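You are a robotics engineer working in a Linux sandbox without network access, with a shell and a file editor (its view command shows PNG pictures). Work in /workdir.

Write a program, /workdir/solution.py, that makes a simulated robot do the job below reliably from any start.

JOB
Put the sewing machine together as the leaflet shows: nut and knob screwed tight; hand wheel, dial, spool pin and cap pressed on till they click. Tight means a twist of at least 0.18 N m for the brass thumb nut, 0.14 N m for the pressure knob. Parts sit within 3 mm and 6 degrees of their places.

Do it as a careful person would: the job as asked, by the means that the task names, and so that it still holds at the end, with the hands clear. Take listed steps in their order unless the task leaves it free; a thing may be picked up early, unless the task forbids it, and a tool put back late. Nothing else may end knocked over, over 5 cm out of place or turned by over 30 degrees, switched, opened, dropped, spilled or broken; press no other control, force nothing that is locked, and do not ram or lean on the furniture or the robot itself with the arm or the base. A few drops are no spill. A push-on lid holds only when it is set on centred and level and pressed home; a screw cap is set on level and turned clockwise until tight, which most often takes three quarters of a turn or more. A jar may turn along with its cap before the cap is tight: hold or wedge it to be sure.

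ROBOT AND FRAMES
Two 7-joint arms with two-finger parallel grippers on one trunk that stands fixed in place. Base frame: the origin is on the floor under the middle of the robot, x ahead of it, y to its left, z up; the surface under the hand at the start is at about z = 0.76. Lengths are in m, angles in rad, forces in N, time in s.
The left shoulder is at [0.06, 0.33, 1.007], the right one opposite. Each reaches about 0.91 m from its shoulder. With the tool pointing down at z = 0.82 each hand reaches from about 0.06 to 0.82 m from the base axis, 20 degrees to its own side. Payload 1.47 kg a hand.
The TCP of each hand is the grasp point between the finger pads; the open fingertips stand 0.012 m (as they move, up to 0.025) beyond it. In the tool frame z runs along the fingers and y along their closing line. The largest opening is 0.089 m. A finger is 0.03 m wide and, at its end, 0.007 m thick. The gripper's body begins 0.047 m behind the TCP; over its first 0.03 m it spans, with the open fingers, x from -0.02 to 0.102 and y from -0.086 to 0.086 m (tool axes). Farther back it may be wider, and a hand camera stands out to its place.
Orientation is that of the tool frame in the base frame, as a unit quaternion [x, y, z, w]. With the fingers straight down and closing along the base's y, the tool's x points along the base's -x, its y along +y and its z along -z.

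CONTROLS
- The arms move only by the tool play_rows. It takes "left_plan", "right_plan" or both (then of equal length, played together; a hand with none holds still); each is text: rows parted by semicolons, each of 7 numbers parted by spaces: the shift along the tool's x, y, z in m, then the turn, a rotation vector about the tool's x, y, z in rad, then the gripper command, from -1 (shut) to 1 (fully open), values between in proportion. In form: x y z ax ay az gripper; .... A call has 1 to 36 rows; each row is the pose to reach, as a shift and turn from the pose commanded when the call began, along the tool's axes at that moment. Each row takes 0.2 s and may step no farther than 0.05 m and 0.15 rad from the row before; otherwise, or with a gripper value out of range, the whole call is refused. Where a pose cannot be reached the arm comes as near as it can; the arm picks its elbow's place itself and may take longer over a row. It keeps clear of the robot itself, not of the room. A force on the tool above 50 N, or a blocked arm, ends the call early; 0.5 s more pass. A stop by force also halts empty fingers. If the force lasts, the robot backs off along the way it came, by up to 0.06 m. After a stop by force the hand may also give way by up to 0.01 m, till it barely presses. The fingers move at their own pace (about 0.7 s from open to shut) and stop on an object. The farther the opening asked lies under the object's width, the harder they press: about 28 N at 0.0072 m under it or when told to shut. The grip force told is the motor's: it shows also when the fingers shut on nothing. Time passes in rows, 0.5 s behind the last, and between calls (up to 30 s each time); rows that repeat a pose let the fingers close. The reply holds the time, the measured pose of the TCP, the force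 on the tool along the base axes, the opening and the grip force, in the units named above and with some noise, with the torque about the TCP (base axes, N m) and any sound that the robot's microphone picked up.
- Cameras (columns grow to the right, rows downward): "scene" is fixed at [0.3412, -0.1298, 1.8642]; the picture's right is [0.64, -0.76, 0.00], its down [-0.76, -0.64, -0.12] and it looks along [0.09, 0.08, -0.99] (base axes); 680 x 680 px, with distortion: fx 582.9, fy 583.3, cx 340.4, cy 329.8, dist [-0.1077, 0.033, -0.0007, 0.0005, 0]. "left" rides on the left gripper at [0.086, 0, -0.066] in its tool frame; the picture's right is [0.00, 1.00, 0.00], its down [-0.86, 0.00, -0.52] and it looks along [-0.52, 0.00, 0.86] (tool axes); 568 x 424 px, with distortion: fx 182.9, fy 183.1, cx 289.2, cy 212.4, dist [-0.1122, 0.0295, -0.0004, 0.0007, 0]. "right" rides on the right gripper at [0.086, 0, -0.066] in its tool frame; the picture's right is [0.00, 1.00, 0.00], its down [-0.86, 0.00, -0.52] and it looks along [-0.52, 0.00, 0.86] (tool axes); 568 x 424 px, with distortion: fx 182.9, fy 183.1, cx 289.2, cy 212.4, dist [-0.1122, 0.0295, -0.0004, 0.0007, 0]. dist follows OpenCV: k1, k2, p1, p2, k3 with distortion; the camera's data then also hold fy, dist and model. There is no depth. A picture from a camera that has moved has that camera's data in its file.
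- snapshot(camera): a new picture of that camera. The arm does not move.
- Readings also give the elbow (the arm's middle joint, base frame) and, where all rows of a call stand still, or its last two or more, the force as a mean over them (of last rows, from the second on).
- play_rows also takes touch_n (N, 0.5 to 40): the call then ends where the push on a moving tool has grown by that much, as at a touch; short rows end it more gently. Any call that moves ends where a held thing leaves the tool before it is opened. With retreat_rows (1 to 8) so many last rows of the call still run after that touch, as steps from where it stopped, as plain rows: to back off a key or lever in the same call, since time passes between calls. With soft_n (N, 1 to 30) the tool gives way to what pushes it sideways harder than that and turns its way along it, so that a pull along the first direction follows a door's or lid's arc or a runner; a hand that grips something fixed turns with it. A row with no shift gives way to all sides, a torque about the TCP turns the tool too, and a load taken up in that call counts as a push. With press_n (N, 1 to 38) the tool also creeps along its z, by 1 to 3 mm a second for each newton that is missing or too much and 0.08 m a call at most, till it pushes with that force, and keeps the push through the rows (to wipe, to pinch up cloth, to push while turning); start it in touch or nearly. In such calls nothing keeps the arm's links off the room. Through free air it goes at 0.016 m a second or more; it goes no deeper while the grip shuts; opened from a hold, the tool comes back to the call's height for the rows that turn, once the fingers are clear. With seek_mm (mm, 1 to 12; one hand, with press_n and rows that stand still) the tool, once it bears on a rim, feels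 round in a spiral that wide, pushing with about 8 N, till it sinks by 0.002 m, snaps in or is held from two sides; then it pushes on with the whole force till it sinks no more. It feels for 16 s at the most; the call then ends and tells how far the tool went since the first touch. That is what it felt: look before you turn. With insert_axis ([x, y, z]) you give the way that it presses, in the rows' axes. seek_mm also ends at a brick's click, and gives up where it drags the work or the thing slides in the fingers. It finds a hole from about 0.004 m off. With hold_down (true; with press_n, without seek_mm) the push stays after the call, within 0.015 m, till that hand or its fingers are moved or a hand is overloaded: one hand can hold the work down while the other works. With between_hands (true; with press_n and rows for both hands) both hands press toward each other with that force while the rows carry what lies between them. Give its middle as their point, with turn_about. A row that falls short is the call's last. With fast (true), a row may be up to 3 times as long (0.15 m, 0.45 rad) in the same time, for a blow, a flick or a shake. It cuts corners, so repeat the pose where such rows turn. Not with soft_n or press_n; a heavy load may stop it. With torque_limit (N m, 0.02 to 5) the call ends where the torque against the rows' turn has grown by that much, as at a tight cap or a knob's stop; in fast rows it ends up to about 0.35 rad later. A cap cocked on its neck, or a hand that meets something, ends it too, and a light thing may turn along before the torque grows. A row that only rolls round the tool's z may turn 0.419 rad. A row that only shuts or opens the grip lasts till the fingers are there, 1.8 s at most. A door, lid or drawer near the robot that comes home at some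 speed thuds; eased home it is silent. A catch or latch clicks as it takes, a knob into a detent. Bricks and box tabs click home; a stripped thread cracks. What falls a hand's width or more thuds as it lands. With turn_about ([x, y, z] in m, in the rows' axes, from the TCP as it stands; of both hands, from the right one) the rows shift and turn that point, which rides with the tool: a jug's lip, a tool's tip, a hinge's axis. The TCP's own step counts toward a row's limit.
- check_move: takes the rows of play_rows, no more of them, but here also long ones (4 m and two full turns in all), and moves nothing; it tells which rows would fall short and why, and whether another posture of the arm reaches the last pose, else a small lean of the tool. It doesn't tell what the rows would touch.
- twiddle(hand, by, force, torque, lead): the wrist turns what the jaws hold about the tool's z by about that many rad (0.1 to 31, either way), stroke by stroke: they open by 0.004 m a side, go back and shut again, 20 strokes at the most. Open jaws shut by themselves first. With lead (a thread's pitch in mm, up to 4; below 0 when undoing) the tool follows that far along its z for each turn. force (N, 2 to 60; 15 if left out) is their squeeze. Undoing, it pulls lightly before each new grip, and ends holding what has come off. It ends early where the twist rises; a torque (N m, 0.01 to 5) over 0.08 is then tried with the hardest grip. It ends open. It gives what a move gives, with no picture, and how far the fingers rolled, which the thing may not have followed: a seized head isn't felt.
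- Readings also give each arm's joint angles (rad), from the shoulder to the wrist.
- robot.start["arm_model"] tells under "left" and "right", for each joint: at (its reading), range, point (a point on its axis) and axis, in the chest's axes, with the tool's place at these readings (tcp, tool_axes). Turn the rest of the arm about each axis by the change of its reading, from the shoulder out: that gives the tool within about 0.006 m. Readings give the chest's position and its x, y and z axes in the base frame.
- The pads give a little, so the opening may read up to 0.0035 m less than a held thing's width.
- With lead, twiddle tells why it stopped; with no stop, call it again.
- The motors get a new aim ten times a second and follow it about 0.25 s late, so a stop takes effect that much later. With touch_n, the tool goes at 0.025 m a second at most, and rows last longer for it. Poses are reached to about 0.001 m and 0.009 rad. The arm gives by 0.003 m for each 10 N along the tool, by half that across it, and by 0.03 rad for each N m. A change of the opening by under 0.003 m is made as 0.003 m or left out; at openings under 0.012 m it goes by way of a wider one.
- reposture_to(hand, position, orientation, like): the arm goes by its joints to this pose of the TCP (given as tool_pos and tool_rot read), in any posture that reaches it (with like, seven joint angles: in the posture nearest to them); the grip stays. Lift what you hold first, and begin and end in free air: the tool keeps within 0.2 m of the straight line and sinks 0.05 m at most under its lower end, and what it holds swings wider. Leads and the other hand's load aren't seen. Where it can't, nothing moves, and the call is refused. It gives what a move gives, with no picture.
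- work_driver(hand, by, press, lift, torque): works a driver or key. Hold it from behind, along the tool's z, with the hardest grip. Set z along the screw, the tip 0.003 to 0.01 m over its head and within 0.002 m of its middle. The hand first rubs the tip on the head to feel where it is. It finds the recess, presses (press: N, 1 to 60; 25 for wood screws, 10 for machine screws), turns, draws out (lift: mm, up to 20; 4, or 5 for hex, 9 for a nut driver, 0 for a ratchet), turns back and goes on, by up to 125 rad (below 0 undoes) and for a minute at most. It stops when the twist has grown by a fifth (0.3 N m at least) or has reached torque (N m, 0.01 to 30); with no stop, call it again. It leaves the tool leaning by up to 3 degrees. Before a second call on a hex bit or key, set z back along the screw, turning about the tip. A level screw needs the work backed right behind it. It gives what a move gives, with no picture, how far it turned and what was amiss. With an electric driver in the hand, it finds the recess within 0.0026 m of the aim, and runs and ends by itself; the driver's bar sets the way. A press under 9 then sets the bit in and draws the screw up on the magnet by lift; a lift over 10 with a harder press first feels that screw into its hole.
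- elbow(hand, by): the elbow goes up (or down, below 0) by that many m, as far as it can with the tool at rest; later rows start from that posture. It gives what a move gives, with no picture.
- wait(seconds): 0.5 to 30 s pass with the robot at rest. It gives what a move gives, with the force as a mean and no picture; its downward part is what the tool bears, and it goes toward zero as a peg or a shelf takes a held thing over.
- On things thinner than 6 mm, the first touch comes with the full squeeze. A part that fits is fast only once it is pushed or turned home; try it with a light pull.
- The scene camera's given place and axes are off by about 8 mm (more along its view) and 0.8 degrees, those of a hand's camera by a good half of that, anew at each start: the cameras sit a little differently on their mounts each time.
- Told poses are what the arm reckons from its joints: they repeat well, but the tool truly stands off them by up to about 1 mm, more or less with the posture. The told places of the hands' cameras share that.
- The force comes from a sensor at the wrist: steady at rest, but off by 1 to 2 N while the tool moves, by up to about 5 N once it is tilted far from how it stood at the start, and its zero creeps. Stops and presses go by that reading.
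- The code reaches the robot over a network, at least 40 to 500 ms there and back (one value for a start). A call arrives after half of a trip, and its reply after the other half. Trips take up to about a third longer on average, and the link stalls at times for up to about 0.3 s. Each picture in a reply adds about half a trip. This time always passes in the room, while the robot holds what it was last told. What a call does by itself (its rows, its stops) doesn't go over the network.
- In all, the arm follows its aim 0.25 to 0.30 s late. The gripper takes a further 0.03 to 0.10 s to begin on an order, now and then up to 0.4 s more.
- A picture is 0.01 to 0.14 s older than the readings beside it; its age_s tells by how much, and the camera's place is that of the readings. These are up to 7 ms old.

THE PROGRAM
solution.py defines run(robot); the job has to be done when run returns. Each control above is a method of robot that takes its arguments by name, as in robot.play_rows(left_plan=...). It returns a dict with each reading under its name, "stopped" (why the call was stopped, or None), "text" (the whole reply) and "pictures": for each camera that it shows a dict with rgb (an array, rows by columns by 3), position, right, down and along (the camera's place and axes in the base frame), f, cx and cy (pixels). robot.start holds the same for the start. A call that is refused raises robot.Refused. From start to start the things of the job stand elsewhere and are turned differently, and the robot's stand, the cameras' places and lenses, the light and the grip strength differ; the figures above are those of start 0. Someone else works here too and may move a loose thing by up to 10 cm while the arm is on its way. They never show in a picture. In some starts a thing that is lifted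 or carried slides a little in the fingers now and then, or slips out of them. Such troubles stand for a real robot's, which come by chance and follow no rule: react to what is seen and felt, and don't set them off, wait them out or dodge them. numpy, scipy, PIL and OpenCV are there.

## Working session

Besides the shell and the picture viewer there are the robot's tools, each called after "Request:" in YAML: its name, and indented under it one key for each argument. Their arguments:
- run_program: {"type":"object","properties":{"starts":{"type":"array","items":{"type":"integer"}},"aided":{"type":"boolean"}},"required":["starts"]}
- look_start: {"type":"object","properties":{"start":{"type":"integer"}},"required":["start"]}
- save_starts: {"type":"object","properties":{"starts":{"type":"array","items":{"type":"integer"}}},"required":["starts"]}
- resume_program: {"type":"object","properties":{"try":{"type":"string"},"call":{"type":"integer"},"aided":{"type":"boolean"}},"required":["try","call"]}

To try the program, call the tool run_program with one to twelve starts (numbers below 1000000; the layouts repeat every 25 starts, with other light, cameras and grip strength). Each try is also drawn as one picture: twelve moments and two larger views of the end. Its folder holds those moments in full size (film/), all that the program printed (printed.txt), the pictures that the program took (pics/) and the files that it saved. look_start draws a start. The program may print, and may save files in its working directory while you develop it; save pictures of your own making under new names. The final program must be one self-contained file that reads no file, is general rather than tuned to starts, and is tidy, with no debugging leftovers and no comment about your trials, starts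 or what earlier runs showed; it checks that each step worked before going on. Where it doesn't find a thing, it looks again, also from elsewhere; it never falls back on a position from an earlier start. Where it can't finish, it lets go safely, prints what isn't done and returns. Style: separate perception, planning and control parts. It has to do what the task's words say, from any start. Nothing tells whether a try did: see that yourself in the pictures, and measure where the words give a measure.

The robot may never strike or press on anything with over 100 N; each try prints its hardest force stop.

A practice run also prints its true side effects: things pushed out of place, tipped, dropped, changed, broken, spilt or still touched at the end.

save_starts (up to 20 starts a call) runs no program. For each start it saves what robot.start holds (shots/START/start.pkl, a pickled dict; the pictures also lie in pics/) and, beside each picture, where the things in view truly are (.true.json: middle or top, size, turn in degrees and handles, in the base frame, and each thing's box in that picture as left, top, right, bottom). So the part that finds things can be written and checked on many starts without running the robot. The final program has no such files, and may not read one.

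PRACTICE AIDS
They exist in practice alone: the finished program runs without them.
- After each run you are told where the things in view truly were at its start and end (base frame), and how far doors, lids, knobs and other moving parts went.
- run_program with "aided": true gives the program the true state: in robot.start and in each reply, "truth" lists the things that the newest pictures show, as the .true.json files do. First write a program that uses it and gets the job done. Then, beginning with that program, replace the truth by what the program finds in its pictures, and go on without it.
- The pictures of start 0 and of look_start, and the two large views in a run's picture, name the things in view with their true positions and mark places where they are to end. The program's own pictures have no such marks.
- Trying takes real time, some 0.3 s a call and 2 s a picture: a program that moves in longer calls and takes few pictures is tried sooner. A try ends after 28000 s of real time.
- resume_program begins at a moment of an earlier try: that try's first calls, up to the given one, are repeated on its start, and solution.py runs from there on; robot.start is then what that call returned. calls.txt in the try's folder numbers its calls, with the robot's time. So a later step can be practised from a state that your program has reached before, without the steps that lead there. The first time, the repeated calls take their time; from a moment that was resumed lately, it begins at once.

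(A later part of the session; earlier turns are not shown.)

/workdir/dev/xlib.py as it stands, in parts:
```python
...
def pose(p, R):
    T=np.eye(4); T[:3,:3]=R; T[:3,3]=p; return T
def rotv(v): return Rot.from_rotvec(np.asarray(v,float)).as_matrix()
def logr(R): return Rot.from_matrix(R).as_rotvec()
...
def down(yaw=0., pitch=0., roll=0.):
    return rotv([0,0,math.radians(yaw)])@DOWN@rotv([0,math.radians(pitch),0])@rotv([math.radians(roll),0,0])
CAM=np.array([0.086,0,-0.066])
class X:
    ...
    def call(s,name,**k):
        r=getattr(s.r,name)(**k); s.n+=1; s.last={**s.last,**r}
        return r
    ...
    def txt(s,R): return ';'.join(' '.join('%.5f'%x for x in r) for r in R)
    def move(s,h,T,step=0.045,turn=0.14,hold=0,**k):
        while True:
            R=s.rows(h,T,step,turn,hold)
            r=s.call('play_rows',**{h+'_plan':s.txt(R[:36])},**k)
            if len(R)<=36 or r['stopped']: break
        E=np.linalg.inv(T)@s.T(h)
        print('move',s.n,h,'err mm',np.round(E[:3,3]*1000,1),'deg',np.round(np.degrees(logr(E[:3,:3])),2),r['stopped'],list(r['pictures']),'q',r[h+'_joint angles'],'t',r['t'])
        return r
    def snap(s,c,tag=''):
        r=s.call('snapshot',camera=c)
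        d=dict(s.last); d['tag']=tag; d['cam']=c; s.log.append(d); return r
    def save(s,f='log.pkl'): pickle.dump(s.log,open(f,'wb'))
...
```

View /tmp/a.png

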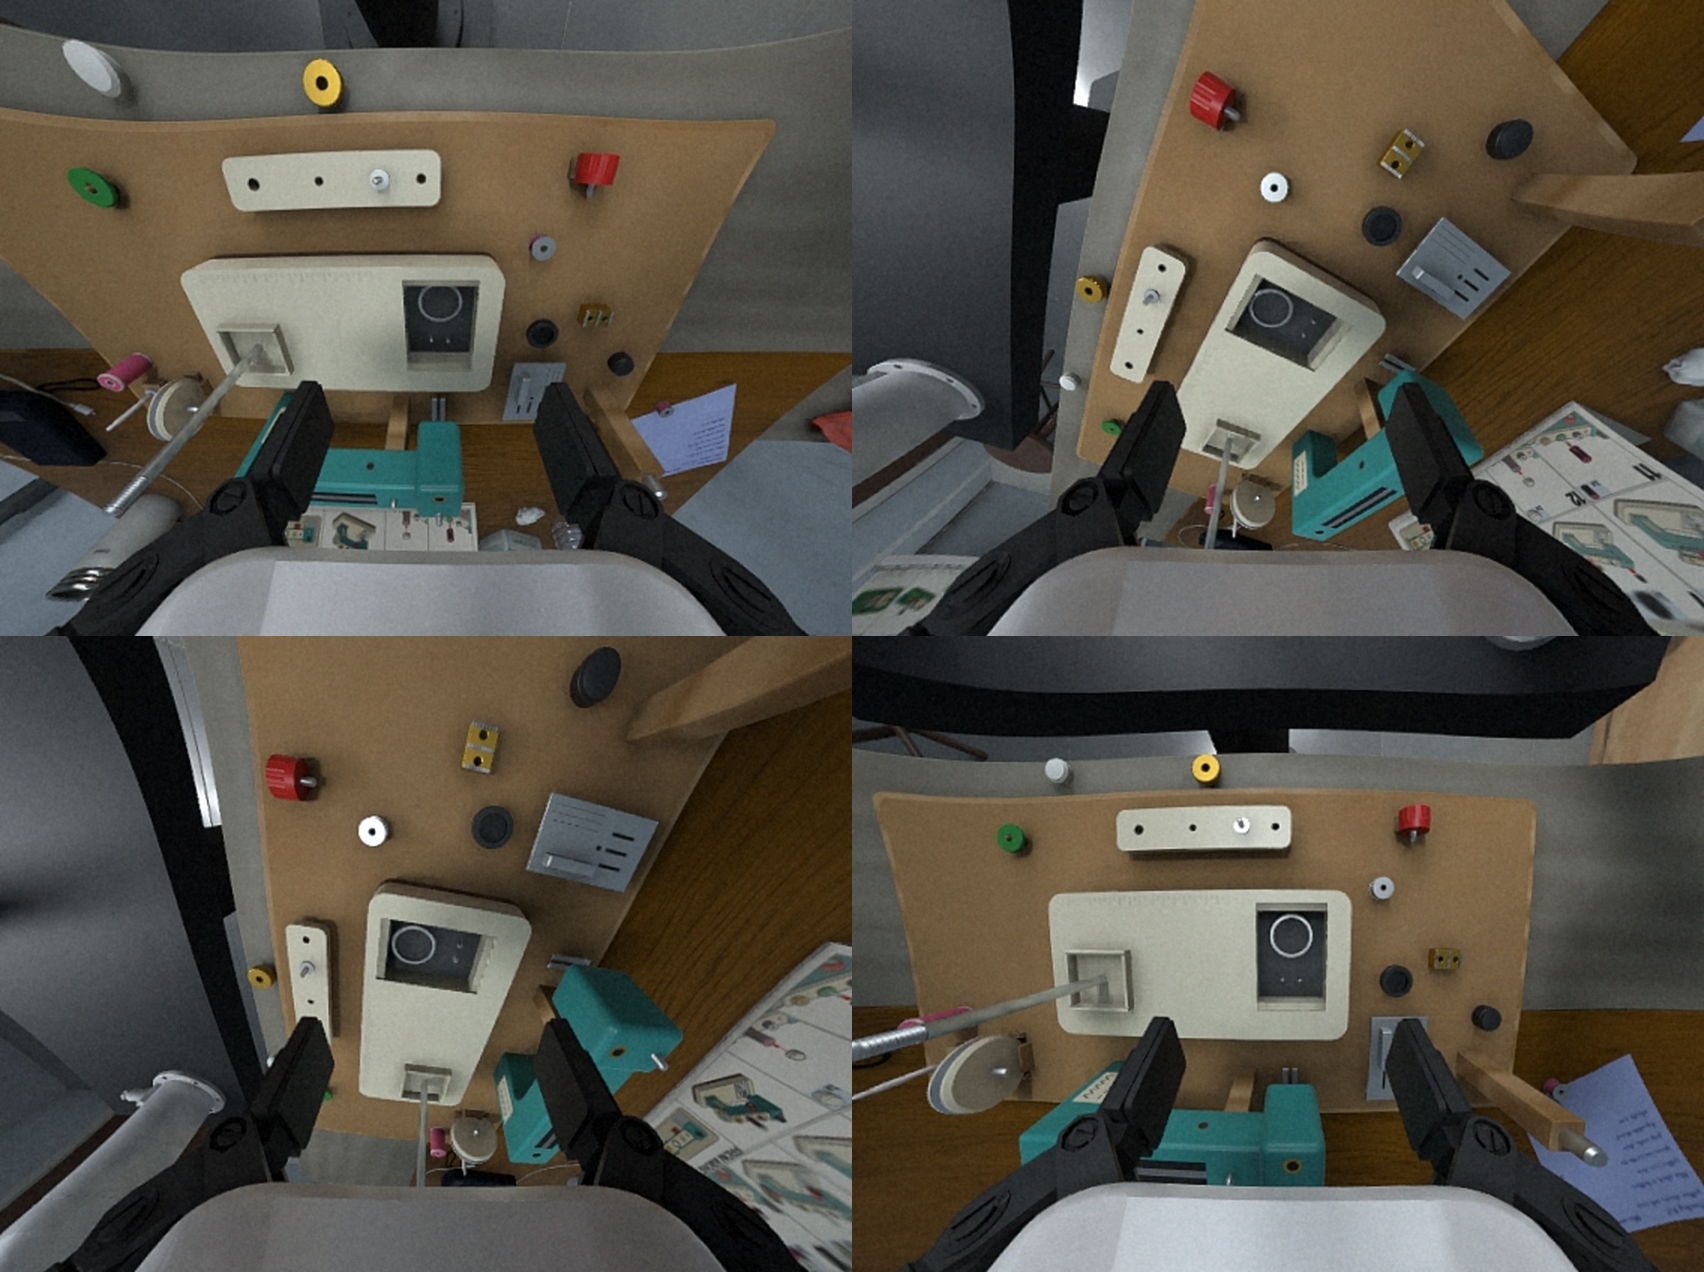

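View /workdir/runs/005_start3/film.png

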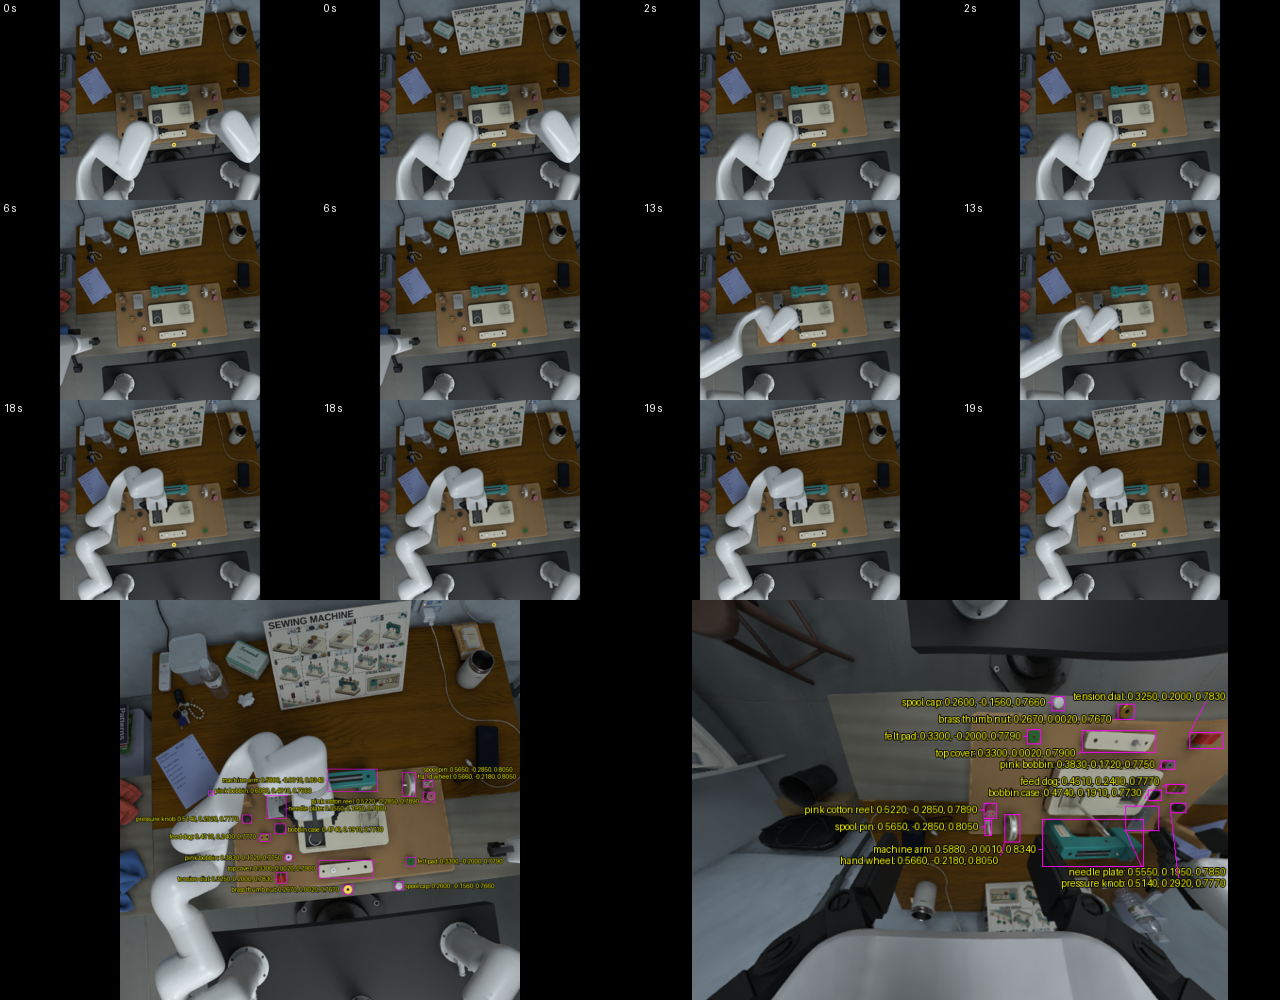

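```bash
cd /workdir; cat >> dev/xlib.py <<'EOF'

class Kin:
    def __init__(s,start,h):
        m=start['arm_model'][h]
        s.at=np.array(m['at']); s.lim=np.array(m['range']); c=np.array(start['chest position'])
        s.P=np.array(m['point'])+c; s.A=np.array(m['axis']); s.A/=np.linalg.norm(s.A,axis=1)[:,None]
        R=np.array(m['tool_axes']).T; u,_,v=np.linalg.svd(R)
        s.T0=pose(np.array(m['tcp'])+c,u@v)
    def fk(s,q):
        R=np.eye(3); t=np.zeros(3); P=[];A=[]
        Rs=Rot.from_rotvec(s.A*(q-s.at)[:,None]).as_matrix()
        for i in range(7):
            P.append(R@s.P[i]+t); A.append(R@s.A[i])
            t=t+R@(s.P[i]-Rs[i]@s.P[i]); R=R@Rs[i]
        T=pose(t,R)@s.T0; P=np.array(P); A=np.array(A)
        return T,P,np.vstack([np.cross(A,T[:3,3]-P).T,A.T])
    def ik(s,T,q,n=60,pull=0.3):
        q=np.array(q,float)
        for i in range(n):
            F,P,J=s.fk(q)
            e=np.r_[T[:3,3]-F[:3,3],0.3*logr(T[:3,:3]@F[:3,:3].T)]; J=J*np.array([1,1,1,.3,.3,.3])[:,None]
            Jp=J.T@np.linalg.inv(J@J.T+1e-4*np.eye(6))
            z=np.zeros(7); z[2]=-pull*q[2]*(i<n-10)
            d=Jp@e+z-Jp@(J@z); d*=min(1,0.3/(np.abs(d).max()+1e-9))
            q=q+d; q[6]=(q[6]+np.pi)%(2*np.pi)-np.pi; q=np.clip(q,s.lim[:,0]+.03,s.lim[:,1]-.03)
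        return q,np.linalg.norm(e)
    def natural(s,T,h):
        sh=s.P[0]; az=math.atan2(T[1,3]-sh[1],T[0,3]-sh[0])*np.sign(s.A[0][2])
        best=None
        for q7 in (0,2,-2):
            q,e=s.ik(T,[az,-0.2,0,1.7,0,1.2,q7])
            if best is None or e<best[1]-1e-4: best=(q,e)
        return best
def glide(x,h,K,T,zsafe=None,**k):
    q0=np.array(x.last[h+'_joint angles']); q1,e=K.natural(T,h)
    if e>1e-3: print('unreach',np.round(T[:3,3],3),e); return None
    T0=x.T(h); n=60
    Rs=[K.fk(q0+(q1-q0)*i/n)[0][:3,:3] for i in range(n+1)]
    path=[]
    a=T0[:3,3].copy(); b=T[:3,3].copy(); a2=a.copy(); b2=b.copy()
    if zsafe: a2[2]=max(a[2],zsafe); b2[2]=max(b[2],zsafe)
    for i in range(1,21): path.append(pose(a+(a2-a)*i/20,T0[:3,:3]))
    for i in range(n+1): path.append(pose(a2+(b2-a2)*i/n,Rs[i]))
    for i in range(1,21): path.append(pose(b2+(b-b2)*i/20,T[:3,:3]))
    way=[];cur=T0
    for i,P in enumerate(path):
        nx=path[i+1] if i+1<len(path) else None
        if nx is None or i in(19,20+n) or np.linalg.norm(nx[:3,3]-cur[:3,3])>0.042 or np.linalg.norm(logr(cur[:3,:3].T@nx[:3,:3]))>0.135:
            way.append(P); cur=P
    way+= [T]*2
    while way:
        B=np.linalg.inv(x.T(h)); R=[]
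        while way and len(R)<36:
            D=B@way[0]; v=logr(D[:3,:3])
            if np.linalg.norm(v)>2.6: break
            R.append(list(D[:3,3])+list(v)+[x.g[h]]); way.pop(0)
        try: r=x.call('play_rows',**{h+'_plan':x.txt(R)},**k)
        except x.r.Refused as ex: print('refused',ex); return None
        if r['stopped']: print('STOPPED',r['stopped']); return r
    E=np.linalg.inv(T)@x.T(h)
    print('glide',x.n,h,'mm',np.round(E[:3,3]*1000,1),'deg',np.round(np.degrees(logr(E[:3,:3])),2),'q',np.round(r[h+'_joint angles'],2),'nat',np.round(q1,2),'t',r['t'])
    return r
EOF
cat > /tmp/t.py <<'EOF'
import sys; sys.path.insert(0,'/workdir/dev')
from xlib import *
np.set_printoptions(precision=4,suppress=True,linewidth=160)
st=pickle.load(open('/workdir/shots/3/start.pkl','rb'))
L=pickle.load(open('/workdir/runs/005_start3/log.pkl','rb'))
for h in('left','right'):
    K=Kin(st,h)
    T,P,J=K.fk(np.zeros(7)); print(h,'zero'); print(T[:3]); print(np.c_[P,J[3:].T])
    for d in L:
        T=K.fk(np.array(d[h+'_joint angles']))[0]; print((T[:3,3]-d[h+'_tool_pos'])*1000)
    for p,R in [([.45,.08,.8],down(180)),([.45,.08,.8],down(0)),([.82,.285,.8],down(180)),([.82,.285,.8],down(180,-20)),([.82,.285,.8],down(180,20)),([.3,-.15,.8],down(180)),([.6,-.12,.95],down(180))]:
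        print(p,K.natural(pose(p,R),h))
EOF
python3 /tmp/t.py
```

```text
left zero
[[-1.     -0.0001 -0.     -0.0411]
 [ 0.0001 -1.      0.      0.33  ]
 [-0.      0.      1.      1.8893]]
[[ 0.06    0.3301  1.007   0.      0.     -1.    ]
 [ 0.06    0.3301  1.007   0.0001  1.      0.    ]
 [ 0.06    0.3301  1.3     0.0001 -0.     -1.    ]
 [ 0.1125  0.3301  1.3     0.0001  1.      0.    ]
 [ 0.035   0.3301  1.6424  0.0001 -0.     -1.    ]
 [ 0.035   0.3301  1.6424  0.0001  1.     -0.    ]
 [-0.0411  0.3301  1.7395  0.     -0.     -1.    ]]
[-0.1827  0.1007  0.2882]
[-0.4532  0.4588 -0.3214]
[ 0.1579  0.3495 -0.1985]
[-0.5505  0.0484 -0.1052]
[-0.2251  0.2182 -0.18  ]
[ 0.0015  0.2943 -0.196 ]
[0.45, 0.08, 0.8] (array([0.57  , 0.2486, 0.0001, 2.2638, 0.0001, 0.6292, 0.57  ]), np.float64(3.4613756469359034e-16))
[0.45, 0.08, 0.8] (array([ 0.5707,  0.2489, -0.0005,  2.2634,  0.0004,  0.6293, -2.5717]), np.float64(3.638636527607095e-16))
[0.82, 0.285, 0.8] (array([ 0.0591,  1.4874, -0.0017,  0.127 ,  0.0017,  1.4826,  0.0589]), np.float64(0.03119548751502837))
[0.82, 0.285, 0.8] (array([0.0519, 1.4725, 0.0165, 0.1267, 0.0016, 1.7605, 0.0576]), np.float64(0.10286939763820682))
[0.82, 0.285, 0.8] (array([ 0.0634,  0.9949, -0.0001,  1.1367, -0.035 ,  0.6618,  0.0873]), np.float64(6.038285348051133e-16))
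[0.3, -0.15, 0.8] (array([1.107 , 0.4449, 0.0002, 1.9618, 0.    , 0.735 , 1.1071]), np.float64(4.087189038488431e-16))
[0.6, -0.12, 0.95] (array([ 0.6947,  1.158 , -0.0007,  0.2917,  0.0007,  1.6865,  0.6946]), np.float64(0.006087742997727249))
right zero
[[-1.      0.0002 -0.     -0.0409]
 [-0.0002 -1.      0.0001 -0.3298]
 [-0.      0.0001  1.      1.8892]]
[[ 0.06   -0.3299  1.007   0.      0.      1.    ]
 [ 0.06   -0.3299  1.007   0.      1.      0.    ]
 [ 0.06   -0.3299  1.3     0.      0.      1.    ]
 [ 0.1126 -0.3299  1.2999 -0.      1.     -0.0001]
 [ 0.035  -0.3299  1.6424 -0.      0.0001  1.    ]
 [ 0.035  -0.3299  1.6424 -0.0001  1.     -0.0001]
 [-0.0409 -0.3299  1.7394 -0.      0.0001  1.    ]]
[ 0.15    0.3494 -0.5236]
[-0.0439  0.1836 -0.7235]
[-0.0439  0.1836 -0.7235]
[-0.0439  0.0836 -0.7235]
[ 0.15    0.2492 -0.7236]
[-0.0439  0.1836 -0.7235]
[0.45, 0.08, 0.8] (array([ 0.8101,  0.5267,  0.0001,  1.8284, -0.0002,  0.7865,  0.8102]), np.float64(2.0910373279541397e-16))
[0.45, 0.08, 0.8] (array([ 0.8106,  0.5265, -0.0003,  1.8287,  0.0001,  0.7864, -2.3314]), np.float64(2.9781939575226204e-16))
[0.82, 0.285, 0.8] (array([ 0.6806,  1.3816, -0.0022,  0.4077,  0.0021,  1.0439,  0.6797]), np.float64(0.20906269115392243))
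[0.82, 0.285, 0.8] (array([0.5671, 1.2194, 0.1963, 0.6932, 0.008 , 1.0748, 0.6604]), np.float64(0.2521434366089544))
[0.82, 0.285, 0.8] (array([ 0.7738,  1.3704, -0.1985,  0.4647, -0.0051,  0.948 ,  0.7258]), np.float64(0.17662700687497984))
[0.3, -0.15, 0.8] (array([ 0.6431, -0.2271,  0.0001,  2.8436, -0.    ,  0.5252,  0.6431]), np.float64(2.5455476766424103e-16))
[0.6, -0.12, 0.95] (array([ 0.3707,  0.3819,  0.    ,  1.5904, -0.0001,  1.1694,  0.3707]), np.float64(4.843162989709426e-16))
```

```bash
cd /workdir; cat > dev/e2.py <<'EOF'
def hand_points():
    P=[]
    def box(x0,x1,y0,y1,z0,z1,d=0.012):
        g=np.stack(np.meshgrid(*[np.linspace(a,b,int((b-a)/d)+2) for a,b in((x0,x1),(y0,y1),(z0,z1))]),-1).reshape(-1,3); P.append(g)
    box(-.016,.016,-.012,.012,-.02,.026); box(-.02,.02,-.04,.04,-.047,-.02)
    box(-.022,.022,-.06,.06,-.077,-.047); box(.06,.105,-.025,.025,-.09,-.047); box(-.045,.045,-.06,.06,-.16,-.077); box(-.06,.06,-.06,.06,-.3,-.16,.02)
    return np.vstack(P)
OBS=[((0,1.3),(-1,1),(0,.772)),((.38,.51),(-.13,.14),(0,.805)),((.43,.48),(-.10,-.05),(0,.975)),((.55,.625),(-.115,.115),(0,.925)),((.55,.58),(.265,.295),(0,.9)),
 ((.525,.605),(-.24,-.195),(0,.845)),((.505,.58),(-.3,-.27),(0,.84)),((.3,.35),(-.22,.22),(0,.805)),((.43,.61),(.15,.31),(0,.795)),((.83,1.3),(-1,1),(0,1.1))]
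def clear(T,HP=hand_points()):
    W=HP@T[:3,:3].T+T[:3,3]
    for b in OBS:
        b=np.array(b); d=np.maximum(b[:,0]-W,W-b[:,1]).max(1)
        if d.min()<0.012: return False
    return True
def views(x,K,h,tgt,yaws,els,tag,dmin=0.07):
    for yaw in yaws:
        for el in els:
            best=None
            for d in np.arange(dmin,0.22,0.01):
                for off in (0,15,-15,30):
                    R=down(yaw,90-el-31+off)
                    a=rotv([0,0,math.radians(yaw)])@np.array([math.cos(math.radians(el)),0,-math.sin(math.radians(el))])
                    T=pose(np.array(tgt)-d*a-R@CAM,R)
                    if all(clear(pose(T[:3,3]+[0,0,u],R)) for u in np.arange(0,.2,.02)):
                        q,e=K[h].natural(T,h)
                        if e<1e-3 and abs(q[6])<2.85 and q[5]>-0.3 and q[3]<2.9 and q[3]>0.5: best=T; break
                if best is not None: break
            if best is None: print('noview',tag,yaw,el); continue
            print(tag,yaw,el,round(d,2),off,round(time.time()-x.t0))
            if x.r is None: continue
            r=glide(x,h,K[h],best,zsafe=1.03)
            if r and not r['stopped']: x.snap(h,f'{tag}_{yaw}_{el}')
def plan(x,K):
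    views(x,K,'left',[.445,.075,.785],[0,180,-90,90],[85,55],'well')
    views(x,K,'left',[.46,.215,.775],[0,90,180,-90],[80,35],'dogcase')
    views(x,K,'left',[.555,.195,.785],[0,-45,-135],[80,25],'plate')
    views(x,K,'left',[.54,.285,.80],[0,-90],[60,20],'knobbar')
    views(x,K,'left',[.565,.28,.89],[-30],[60,15],'bar')
    views(x,K,'left',[.35,.19,.78],[180,-90,90],[75,25],'dialbob')
    views(x,K,'left',[.33,.03,.79],[180,-90],[75,25],'cover')
    views(x,K,'left',[.59,.07,.89],[0,-90],[80,40,10],'head')
def plan2(x,K):
    views(x,K,'right',[.455,-.075,.80],[0,90],[70,35],'socket')
    views(x,K,'right',[.455,-.075,.94],[0,90],[60,15],'rodtop')
    views(x,K,'right',[.59,-.08,.87],[0,90],[80,45,15],'pillar')
    views(x,K,'right',[.565,-.24,.80],[0,45,90,-45],[80,25],'wheelpin')
    views(x,K,'right',[.30,-.18,.775],[180,90,-90],[80,25],'feltcap')
    views(x,K,'right',[.28,0,.775],[180,90],[80,30],'nut')
def run(robot):
    x=X(robot); x.t0=time.time(); K={h:Kin(robot.start,h) for h in('left','right')}
    for h,y in (('right',-.42),('left',.42)):
        T=pose([.35,y,1.08],down(0 if h=='left' else 0)); T=pose([.35,y,1.08],down(-40 if h=='left' else 40)); q,e=K[h].natural(T,h)
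        r=x.call('reposture_to',hand=h,position=list(T[:3,3]),orientation=list(Rot.from_matrix(T[:3,:3]).as_quat()),like=list(q)); print(r[h+'_joint angles'],q,r['t'])
    x.snap('scene','clear')
    for h in('left','right'):
        x.g[h]=-1; x.move(h,x.T(h),hold=4)
    plan(x,K); glide(x,'left',K['left'],pose([.35,.42,1.08],down(-40)),zsafe=1.05); x.save()
    plan2(x,K); glide(x,'right',K['right'],pose([.35,-.42,1.08],down(40)),zsafe=1.05)
    x.save(); print('real',time.time()-x.t0)
EOF
cat dev/xlib.py dev/e2.py > solution.py; python3 - <<'EOF'
import sys; sys.path.insert(0,'/workdir')
from solution import *
st=pickle.load(open('/workdir/shots/3/start.pkl','rb'))
class Y: r=None; t0=time.time()
K={h:Kin(st,h) for h in('left','right')}
print(down(0,20)[:,2], down(0,20)@np.array([-.5176,0,.8557]))
plan(Y,K); plan2(Y,K)
EOF
```

```text
[-0.34202014  0.         -0.93969262] [ 0.19371826  0.         -0.9811246 ]
well 0 85 0.17 30 0
well 0 55 0.14 -15 0
well 180 85 0.07 -15 0
noview well 180 55
well -90 85 0.16 15 0
well -90 55 0.14 -15 0
well 90 85 0.07 -15 0
well 90 55 0.14 -15 1
dogcase 0 80 0.12 -15 1
noview dogcase 0 35
dogcase 90 80 0.07 -15 1
noview dogcase 90 35
dogcase 180 80 0.08 -15 1
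noview dogcase 180 35
dogcase -90 80 0.08 -15 1
noview dogcase -90 35
plate 0 80 0.1 -15 1
noview plate 0 25
plate -45 80 0.19 -15 1
noview plate -45 25
plate -135 80 0.14 -15 1
noview plate -135 25
noview knobbar 0 60
noview knobbar 0 20
knobbar -90 60 0.21 -15 1
noview knobbar -90 20
bar -30 60 0.07 -15 1
bar -30 15 0.18 -15 2
dialbob 180 75 0.07 -15 2
noview dialbob 180 25
dialbob -90 75 0.09 -15 2
noview dialbob -90 25
dialbob 90 75 0.07 -15 2
noview dialbob 90 25
cover 180 75 0.07 0 2
noview cover 180 25
cover -90 75 0.08 -15 2
noview cover -90 25
head 0 80 0.07 15 2
head 0 40 0.18 15 2
noview head 0 10
head -90 80 0.09 -15 2
head -90 40 0.18 15 2
noview head -90 10
noview socket 0 70
noview socket 0 35
noview socket 90 70
noview socket 90 35
rodtop 0 60 0.09 -15 2
rodtop 0 15 0.19 -15 2
rodtop 90 60 0.09 -15 2
rodtop 90 15 0.19 -15 3
pillar 0 80 0.09 15 3
noview pillar 0 45
noview pillar 0 15
pillar 90 80 0.11 -15 3
pillar 90 45 0.19 15 3
noview pillar 90 15
wheelpin 0 80 0.09 -15 3
noview wheelpin 0 25
wheelpin 45 80 0.09 -15 3
noview wheelpin 45 25
wheelpin 90 80 0.09 0 3
noview wheelpin 90 25
wheelpin -45 80 0.09 0 3
noview wheelpin -45 25
feltcap 180 80 0.07 -15 3
noview feltcap 180 25
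feltcap 90 80 0.08 -15 3
noview feltcap 90 25
feltcap -90 80 0.07 -15 4
noview feltcap -90 25
nut 180 80 0.07 -15 4
noview nut 180 30
nut 90 80 0.08 -15 4
noview nut 90 30
```

```bash
cd /workdir; sed -i 's/for off in (0,15,-15,30):/for off in (0,-15,15,-30,30):/; s/R=down(yaw,90-el-31+off)/R=down(yaw,el-59+off)/' dev/e2.py; cat dev/xlib.py dev/e2.py > solution.py; python3 - <<'EOF' | tr '\n' ';'
import sys; sys.path.insert(0,'/workdir')
from solution import *
st=pickle.load(open('/workdir/shots/3/start.pkl','rb'))
class Y: r=None; t0=time.time()
K={h:Kin(st,h) for h in('left','right')}
plan(Y,K); plan2(Y,K)
EOF
```

```text
well 0 85 0.17 -15 0;well 0 55 0.09 -30 0;well 180 85 0.12 -30 0;well 180 55 0.09 -30 0;well -90 85 0.19 -30 0;well -90 55 0.09 -30 0;well 90 85 0.12 -30 1;well 90 55 0.09 -30 1;dogcase 0 80 0.17 -30 1;dogcase 0 35 0.08 -30 1;dogcase 90 80 0.12 -30 1;dogcase 90 35 0.12 -15 1;dogcase 180 80 0.1 -30 1;dogcase 180 35 0.17 -30 1;dogcase -90 80 0.13 -30 1;dogcase -90 35 0.11 -15 1;noview plate 0 80;plate 0 25 0.12 -15 3;plate -45 80 0.19 -30 3;plate -45 25 0.16 -30 3;plate -135 80 0.19 -30 3;noview plate -135 25;noview knobbar 0 60;knobbar 0 20 0.14 -30 4;knobbar -90 60 0.19 -30 4;knobbar -90 20 0.15 -30 4;bar -30 60 0.07 -15 4;bar -30 15 0.07 -15 4;dialbob 180 75 0.08 -30 4;dialbob 180 25 0.13 -15 4;dialbob -90 75 0.12 -30 4;dialbob -90 25 0.08 -30 4;dialbob 90 75 0.08 -30 4;dialbob 90 25 0.15 -30 5;cover 180 75 0.07 -30 5;cover 180 25 0.13 -15 5;cover -90 75 0.11 -30 5;cover -90 25 0.13 -15 5;head 0 80 0.07 -15 5;head 0 40 0.09 -30 5;head 0 10 0.08 -30 5;head -90 80 0.13 -30 5;head -90 40 0.09 -30 5;head -90 10 0.09 -30 5;noview socket 0 70;socket 0 35 0.21 0 5;noview socket 90 70;socket 90 35 0.21 0 5;rodtop 0 60 0.08 -30 6;rodtop 0 15 0.07 -30 6;rodtop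 90 60 0.08 -30 6;rodtop 90 15 0.07 -30 6;pillar 0 80 0.1 -30 6;pillar 0 45 0.2 0 6;noview pillar 0 15;pillar 90 80 0.15 -30 6;pillar 90 45 0.12 -30 6;pillar 90 15 0.1 -30 6;noview wheelpin 0 80;wheelpin 0 25 0.11 -30 8;wheelpin 45 80 0.14 -30 8;wheelpin 45 25 0.13 -30 8;wheelpin 90 80 0.1 -30 8;wheelpin 90 25 0.11 -30 8;wheelpin -45 80 0.09 -30 8;noview wheelpin -45 25;feltcap 180 80 0.15 -30 9;feltcap 180 25 0.1 -15 9;feltcap 90 80 0.13 -30 9;feltcap 90 25 0.12 -30 9;feltcap -90 80 0.13 -30 10;feltcap -90 25 0.16 -30 10;nut 180 80 0.1 -30 10;noview nut 180 30;nut 90 80 0.13 -30 10;nut 90 30 0.14 -15 10;
```

```bash
cd /workdir; sed -i 's/zsafe=1.03/zsafe=1.06/' dev/e2.py; cat dev/xlib.py dev/e2.py > solution.py; (for i in $(seq 1 12); do sleep 10; top -b -n1 | head -12 | tail -6; done > /tmp/top.txt 2>&1 &) 
```

```text
(no output)
```

Request:
run_program:
  starts: [3]

```text
start 3: the program ran to its end; ended at 566 s after 164 calls; force stops 0; side effects: none; picture: runs/006_start3/film.png
truly, at the start (base frame, m): feed dog middle [0.451, 0.24, 0.777], turned -90.0 degrees; bobbin case middle [0.474, 0.191, 0.773], turned -100.0 degrees; pink bobbin middle [0.383, 0.172, 0.775], turned 97.0 degrees; pink bobbin middle [0.608, 0.401, 0.766], turned 104.0 degrees; needle plate middle [0.555, 0.195, 0.785], turned -90.0 degrees; machine arm middle [0.588, -0.001, 0.834], turned -90.0 degrees; top cover middle [0.33, 0.002, 0.79], turned -90.0 degrees; needle bar middle [0.565, 0.28, 0.836], turned -90.0 degrees; felt pad middle [0.33, -0.2, 0.779], turned -90.0 degrees; pink cotton reel middle [0.522, -0.285, 0.789], turned 57.0 degrees; brass thumb nut middle [0.267, 0.002, 0.767], turned -101.0 degrees; pressure knob middle [0.514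, 0.292, 0.777], turned 150.0 degrees; hand wheel middle [0.566, -0.218, 0.805], turned -180.0 degrees; tension dial middle [0.325, 0.2, 0.783], turned -90.0 degrees; spool pin middle [0.565, -0.285, 0.805], turned -90.0 degrees; spool cap middle [0.26, -0.156, 0.766], turned -101.0 degrees
truly, at the end (base frame, m): feed dog middle [0.451, 0.24, 0.777], turned -90.0 degrees; bobbin case middle [0.474, 0.191, 0.773], turned -100.0 degrees; pink bobbin middle [0.383, 0.172, 0.775], turned 97.0 degrees; pink bobbin middle [0.608, 0.401, 0.766], turned 104.0 degrees; needle plate middle [0.555, 0.195, 0.785], turned -90.0 degrees; machine arm middle [0.588, -0.001, 0.834], turned -90.0 degrees; top cover middle [0.33, 0.002, 0.79], turned -90.0 degrees; needle bar middle [0.565, 0.28, 0.836], turned -90.0 degrees; felt pad middle [0.33, -0.2, 0.779], turned -90.0 degrees; pink cotton reel middle [0.522, -0.285, 0.789], turned 57.0 degrees; brass thumb nut middle [0.267, 0.002, 0.767], turned -101.0 degrees; pressure knob middle [0.514, 0.292, 0.777], turned 150.0 degrees; hand wheel middle [0.566, -0.218, 0.805], turned -180.0 degrees; tension dial middle [0.325, 0.2, 0.783], turned -90.0 degrees; spool pin middle [0.565, -0.285, 0.805], turned -90.0 degrees; spool cap middle [0.26, -0.156, 0.766], turned -101.0 degrees
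.02 -0.    2.5   1.87  0.81  0.67] t 473.2
wheelpin 90 80 0.1 -30 243
glide 137 right mm [ 0.1 -0.1  0.5] deg [-0.14  0.08  0.34] q [ 0.73  0.37 -0.49  1.98  0.44  0.84  1.54] nat [0.27 0.33 0.   2.   0.21 0.78 1.69] t 479.3
wheelpin 90 25 0.11 -30 246
glide 139 right mm [-0.8 -0.2  0.4] deg [-0.33  0.24 -0.08] q [ 0.22  0.51 -0.54  1.91  1.25  1.59  0.69] nat [-0.24  0.45 -0.    1.93  1.09  1.4   0.75] t 485.0
wheelpin -45 80 0.09 -30 249
glide 142 right mm [ 0.  -0.6  0.1] deg [-0.18 -0.12 -0.04] q [ 0.34  0.41 -0.27  1.95 -0.03  0.69 -2.24] nat [ 0.09  0.4  -0.    1.94 -0.19  0.71 -2.13] t 498.6
noview wheelpin -45 25
feltcap 180 80 0.15 -30 256
glide 144 right mm [ 0.1 -0.7  0.1] deg [-0.23  0.05  0.02] q [ 0.3  -0.69  0.35  2.87  0.34  1.09  0.38] nat [ 0.64 -0.65  0.    2.88  0.11  1.05  0.58] t 507.4
feltcap 180 25 0.1 -15 260
glide 146 right mm [-0.4 -0.5  0. ] deg [-0.1   0.07  0.05] q [0.24 0.22 0.12 2.27 0.25 1.48 0.24] nat [ 0.35  0.22 -0.    2.26  0.27  1.48  0.21] t 512.7
feltcap 90 80 0.13 -30 263
glide 148 right mm [ 0.4 -0.8 -0.5] deg [-0.22 -0.16  0.34] q [ 0.14 -0.41  0.58  2.77  0.56  0.7   1.85] nat [ 0.7  -0.36  0.    2.8   0.21  0.61  2.1 ] t 519.8
feltcap 90 25 0.12 -30 268
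glide 150 right mm [ 0.3 -0.   0.2] deg [-0.25  0.02  0.06] q [ 0.13 -0.28 -0.4   2.9   1.06  1.21  0.55] nat [-0.26 -0.26 -0.    2.89  1.12  1.3   0.51] t 525.7
feltcap -90 80 0.13 -30 272
glide 153 right mm [-0.8 -1.  -0.1] deg [0.35 0.08 0.3 ] q [ 0.72 -0.58 -0.33  2.88 -0.4   0.93 -0.86] nat [ 0.42 -0.55 -0.    2.89 -0.19  0.87 -1.03] t 536.3
feltcap -90 25 0.16 -30 277
glide 155 right mm [-0.2 -0.3  0.1] deg [-0.43 -0.17  0.08] q [ 0.93  0.37  0.16  2.03 -0.49  1.81 -0.3 ] nat [ 1.07  0.37  0.    2.03 -0.46  1.79 -0.34] t 541.6
nut 180 80 0.1 -30 281
glide 157 right mm [-0.7  0.   0.3] deg [-0.   -0.18 -0.  ] q [ 0.86 -0.06  0.24  2.56  0.24  0.72  0.92] nat [ 1.1  -0.06  0.    2.56  0.21  0.72  0.93] t 548.9
noview nut 180 30
nut 90 80 0.13 -30 285
glide 159 right mm [-0.5 -0.4  0.5] deg [-0.31  0.08  0.19] q [0.61 0.07 0.43 2.37 0.1  0.57 2.54] nat [1.05 0.06 0.   2.38 0.14 0.57 2.5 ] t 555.4
nut 90 30 0.14 -15 289
glide 161 right mm [-0.   0.3 -0.9] deg [ 0.16  0.08 -0.24] q [ 0.96 -0.25 -0.11  2.79  1.6   0.45  0.95] nat [ 0.84 -0.25 -0.    2.79  1.61  0.48  0.95] t 560.3
glide 163 right mm [-1.  -0.3  1.3] deg [ 0.15 -0.07 -0.24] q [ 0.01 -0.61 -0.22  2.25 -0.12  1.49  2.28] nat [-0.31 -0.59  0.    2.25  0.    1.48  2.14] t 565.9
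real 293.8610532283783
```

```bash
cd /workdir; head -12 /tmp/top.txt; cat > dev/vw.py <<'EOF'
import pickle, numpy as np, cv2
from PIL import Image
def load(run): return pickle.load(open(f'/workdir/runs/{run}/log.pkl','rb'))
def sheet(ims,cols,f,labels=None):
    h=max(i.shape[0] for i in ims); w=max(i.shape[1] for i in ims); rows=-(-len(ims)//cols)
    W=np.zeros((h*rows,w*cols,3),np.uint8)
    for k,i in enumerate(ims):
        i=np.ascontiguousarray(i)
        if labels: cv2.putText(i,str(labels[k]),(4,16),0,.55,(255,255,0),1,cv2.LINE_AA)
        W[k//cols*h:k//cols*h+i.shape[0],k%cols*w:k%cols*w+i.shape[1]]=i
    Image.fromarray(W).save(f)
def pic(d): return d['pictures'][d['cam']]
def proj(p,X):
    X=np.atleast_2d(X)-p['position']; x=X@p['right']/(X@p['along']); y=X@p['down']/(X@p['along'])
    k1,k2,p1,p2,k3=p['dist']; r=x*x+y*y; s=1+k1*r+k2*r*r+k3*r**3
    return np.c_[p['f']*(x*s+2*p1*x*y+p2*(r+2*x*x))+p['cx'],p['fy']*(y*s+p1*(r+2*y*y)+2*p2*x*y)+p['cy']]
def lookat(p,c,half,n=480,gain=1.):
    """virtual upright camera centred on c"""
    c=np.array(c); a=c-p['position']; a/=np.linalg.norm(a)
    r=np.cross(a,[0,0,1.]) if abs(a[2])<.9 else -p['right']+a*(a@p['right']); r/=np.linalg.norm(r); d=np.cross(a,r)
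    u=np.linspace(-half,half,n); U,V=np.meshgrid(u,u)
    m=proj(p,(c+U[...,None]*r+V[...,None]*d).reshape(-1,3)).reshape(n,n,2).astype(np.float32)
    im=cv2.remap(p['rgb'],m[...,0],m[...,1],cv2.INTER_CUBIC)
    return np.clip(im*gain,0,255).astype(np.uint8)
EOF
python3 - <<'EOF'
import sys; sys.path.insert(0,'/workdir/dev')
from vw import *
L=load('006_start3'); print([(i,d['tag']) for i,d in enumerate(L)])
S=[d for d in L if d['tag'].startswith('well')]
sheet([lookat(pic(d),[.445,.075,.785],.06,gain=1.2) for d in S],4,'/tmp/a.png',[d['tag'] for d in S])
EOF
```

```text
  PID USER      PR  NI    VIRT    RES    SHR S  %CPU  %MEM     TIME+ COMMAND
 1263 agent     20   0    8484   5600   3344 R   4.9   0.1   0:00.01 top
    1 root      10 -10   65472  13092  10072 S   0.0   0.3   0:03.81 process_a+
    2 root      20   0       0      0      0 S   0.0   0.0   0:00.00 kthreadd
    3 root      20   0       0      0      0 S   0.0   0.0   0:00.00 pool_work+
    4 root       0 -20       0      0      0 I   0.0   0.0   0:00.00 kworker/R+
  PID USER      PR  NI    VIRT    RES    SHR S  %CPU  %MEM     TIME+ COMMAND
  440 root      20   0   36460  21656   5556 S   4.9   0.5   0:02.88 python3.13
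    1 root      10 -10   64956  12740  10072 S   0.0   0.3   0:03.83 process_a+
    2 root      20   0       0      0      0 S   0.0   0.0   0:00.00 kthreadd
    3 root      20   0       0      0      0 S   0.0   0.0   0:00.00 pool_work+
    4 root       0 -20       0      0      0 I   0.0   0.0   0:00.00 kworker/R+
[(0, 'clear'), (1, 'well_0_85'), (2, 'well_0_55'), (3, 'well_180_85'), (4, 'well_180_55'), (5, 'well_-90_85'), (6, 'well_-90_55'), (7, 'well_90_85'), (8, 'well_90_55'), (9, 'dogcase_0_80'), (10, 'dogcase_0_35'), (11, 'dogcase_90_80'), (12, 'dogcase_90_35'), (13, 'dogcase_180_80'), (14, 'dogcase_180_35'), (15, 'dogcase_-90_80'), (16, 'dogcase_-90_35'), (17, 'plate_0_25'), (18, 'plate_-45_80'), (19, 'plate_-45_25'), (20, 'plate_-135_80'), (21, 'knobbar_0_20'), (22, 'knobbar_-90_60'), (23, 'knobbar_-90_20'), (24, 'bar_-30_60'), (25, 'bar_-30_15'), (26, 'dialbob_180_75'), (27, 'dialbob_180_25'), (28, 'dialbob_-90_75'), (29, 'dialbob_-90_25'), (30, 'dialbob_90_75'), (31, 'dialbob_90_25'), (32, 'cover_180_75'), (33, 'cover_180_25'), (34, 'cover_-90_75'), (35, 'cover_-90_25'), (36, 'head_0_80'), (37, 'head_0_40'), (38, 'head_0_10'), (39, 'head_-90_80'), (40, 'head_-90_40'), (41, 'head_-90_10'), (42, 'socket_0_35'), (43, 'socket_90_35'), (44, 'rodtop_0_60'), (45, 'rodtop_0_15'), (46, 'rodtop_90_60'), (47, 'rodtop_90_15'), (48, 'pillar_0_80'), (49, 'pillar_0_45'), (50, 'pillar_90_80'), (51, 'pillar_90_45'), (52, 'pillar_90_15'), (53, 'wheelpin_45_80'), (54, 'wheelpin_45_25'), (55, 'wheelpin_90_80'), (56, 'wheelpin_90_25'), (57, 'wheelpin_-45_80'), (58, 'feltcap_180_80'), (59, 'feltcap_180_25'), (60, 'feltcap_90_80'), (61, 'feltcap_90_25'), (62, 'feltcap_-90_80'), (63, 'feltcap_-90_25'), (64, 'nut_180_80'), (65, 'nut_90_80'), (66, 'nut_90_30')]
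```

View /tmp/a.png

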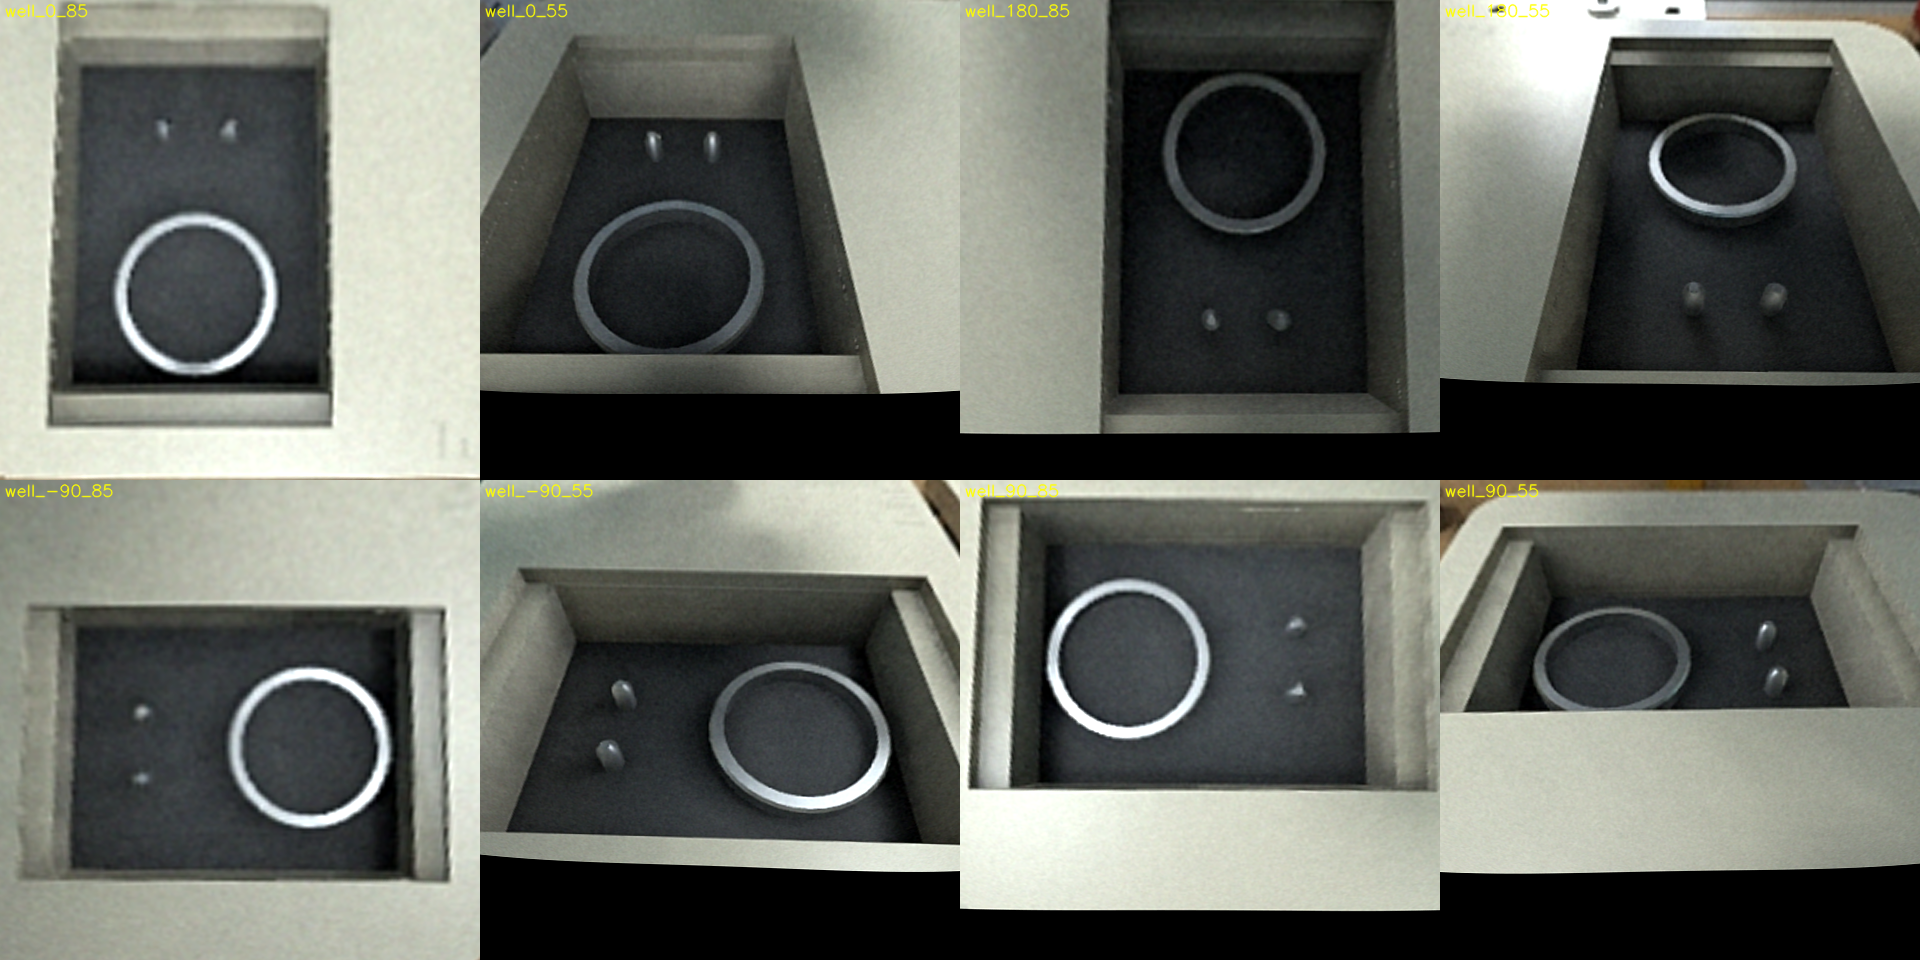

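```bash
cd /workdir; python3 - <<'EOF'
import sys; sys.path.insert(0,'/workdir/dev')
from vw import *
L=load('006_start3')
def multi(items,f,cols=6,n=300):
    ims=[];lab=[]
    for name,c,half,k in items:
        c=np.array(c); cand=[]
        for i,d in enumerate(L[1:],1):
            p=pic(d); v=c-p['position']; 
            if v@p['along']<0.4*np.linalg.norm(v): continue
            u=proj(p,c)[0]
            if 20<u[0]<548 and 15<u[1]<250: cand.append((np.linalg.norm(v)*(v@p['along']/np.linalg.norm(v))**1.0,i))
        for dd,i in sorted(cand)[:k]:
            ims.append(lookat(pic(L[i]),c,half,n,1.3)); lab.append(f'{i} {dd:.2f}')
    sheet(ims,cols,f,lab)
multi([('dog',[.451,.24,.777],.026,6),('case',[.474,.191,.773],.026,6),('bob',[.383,.172,.775],.022,6),('knob',[.514,.292,.777],.024,6)],'/tmp/a.png')
multi([('dial',[.325,.2,.783],.03,6),('nut',[.267,.002,.767],.024,6),('cap',[.26,-.156,.766],.024,6),('felt',[.33,-.2,.777],.024,6)],'/tmp/b.png')
EOF
```

```text
(no output)
```

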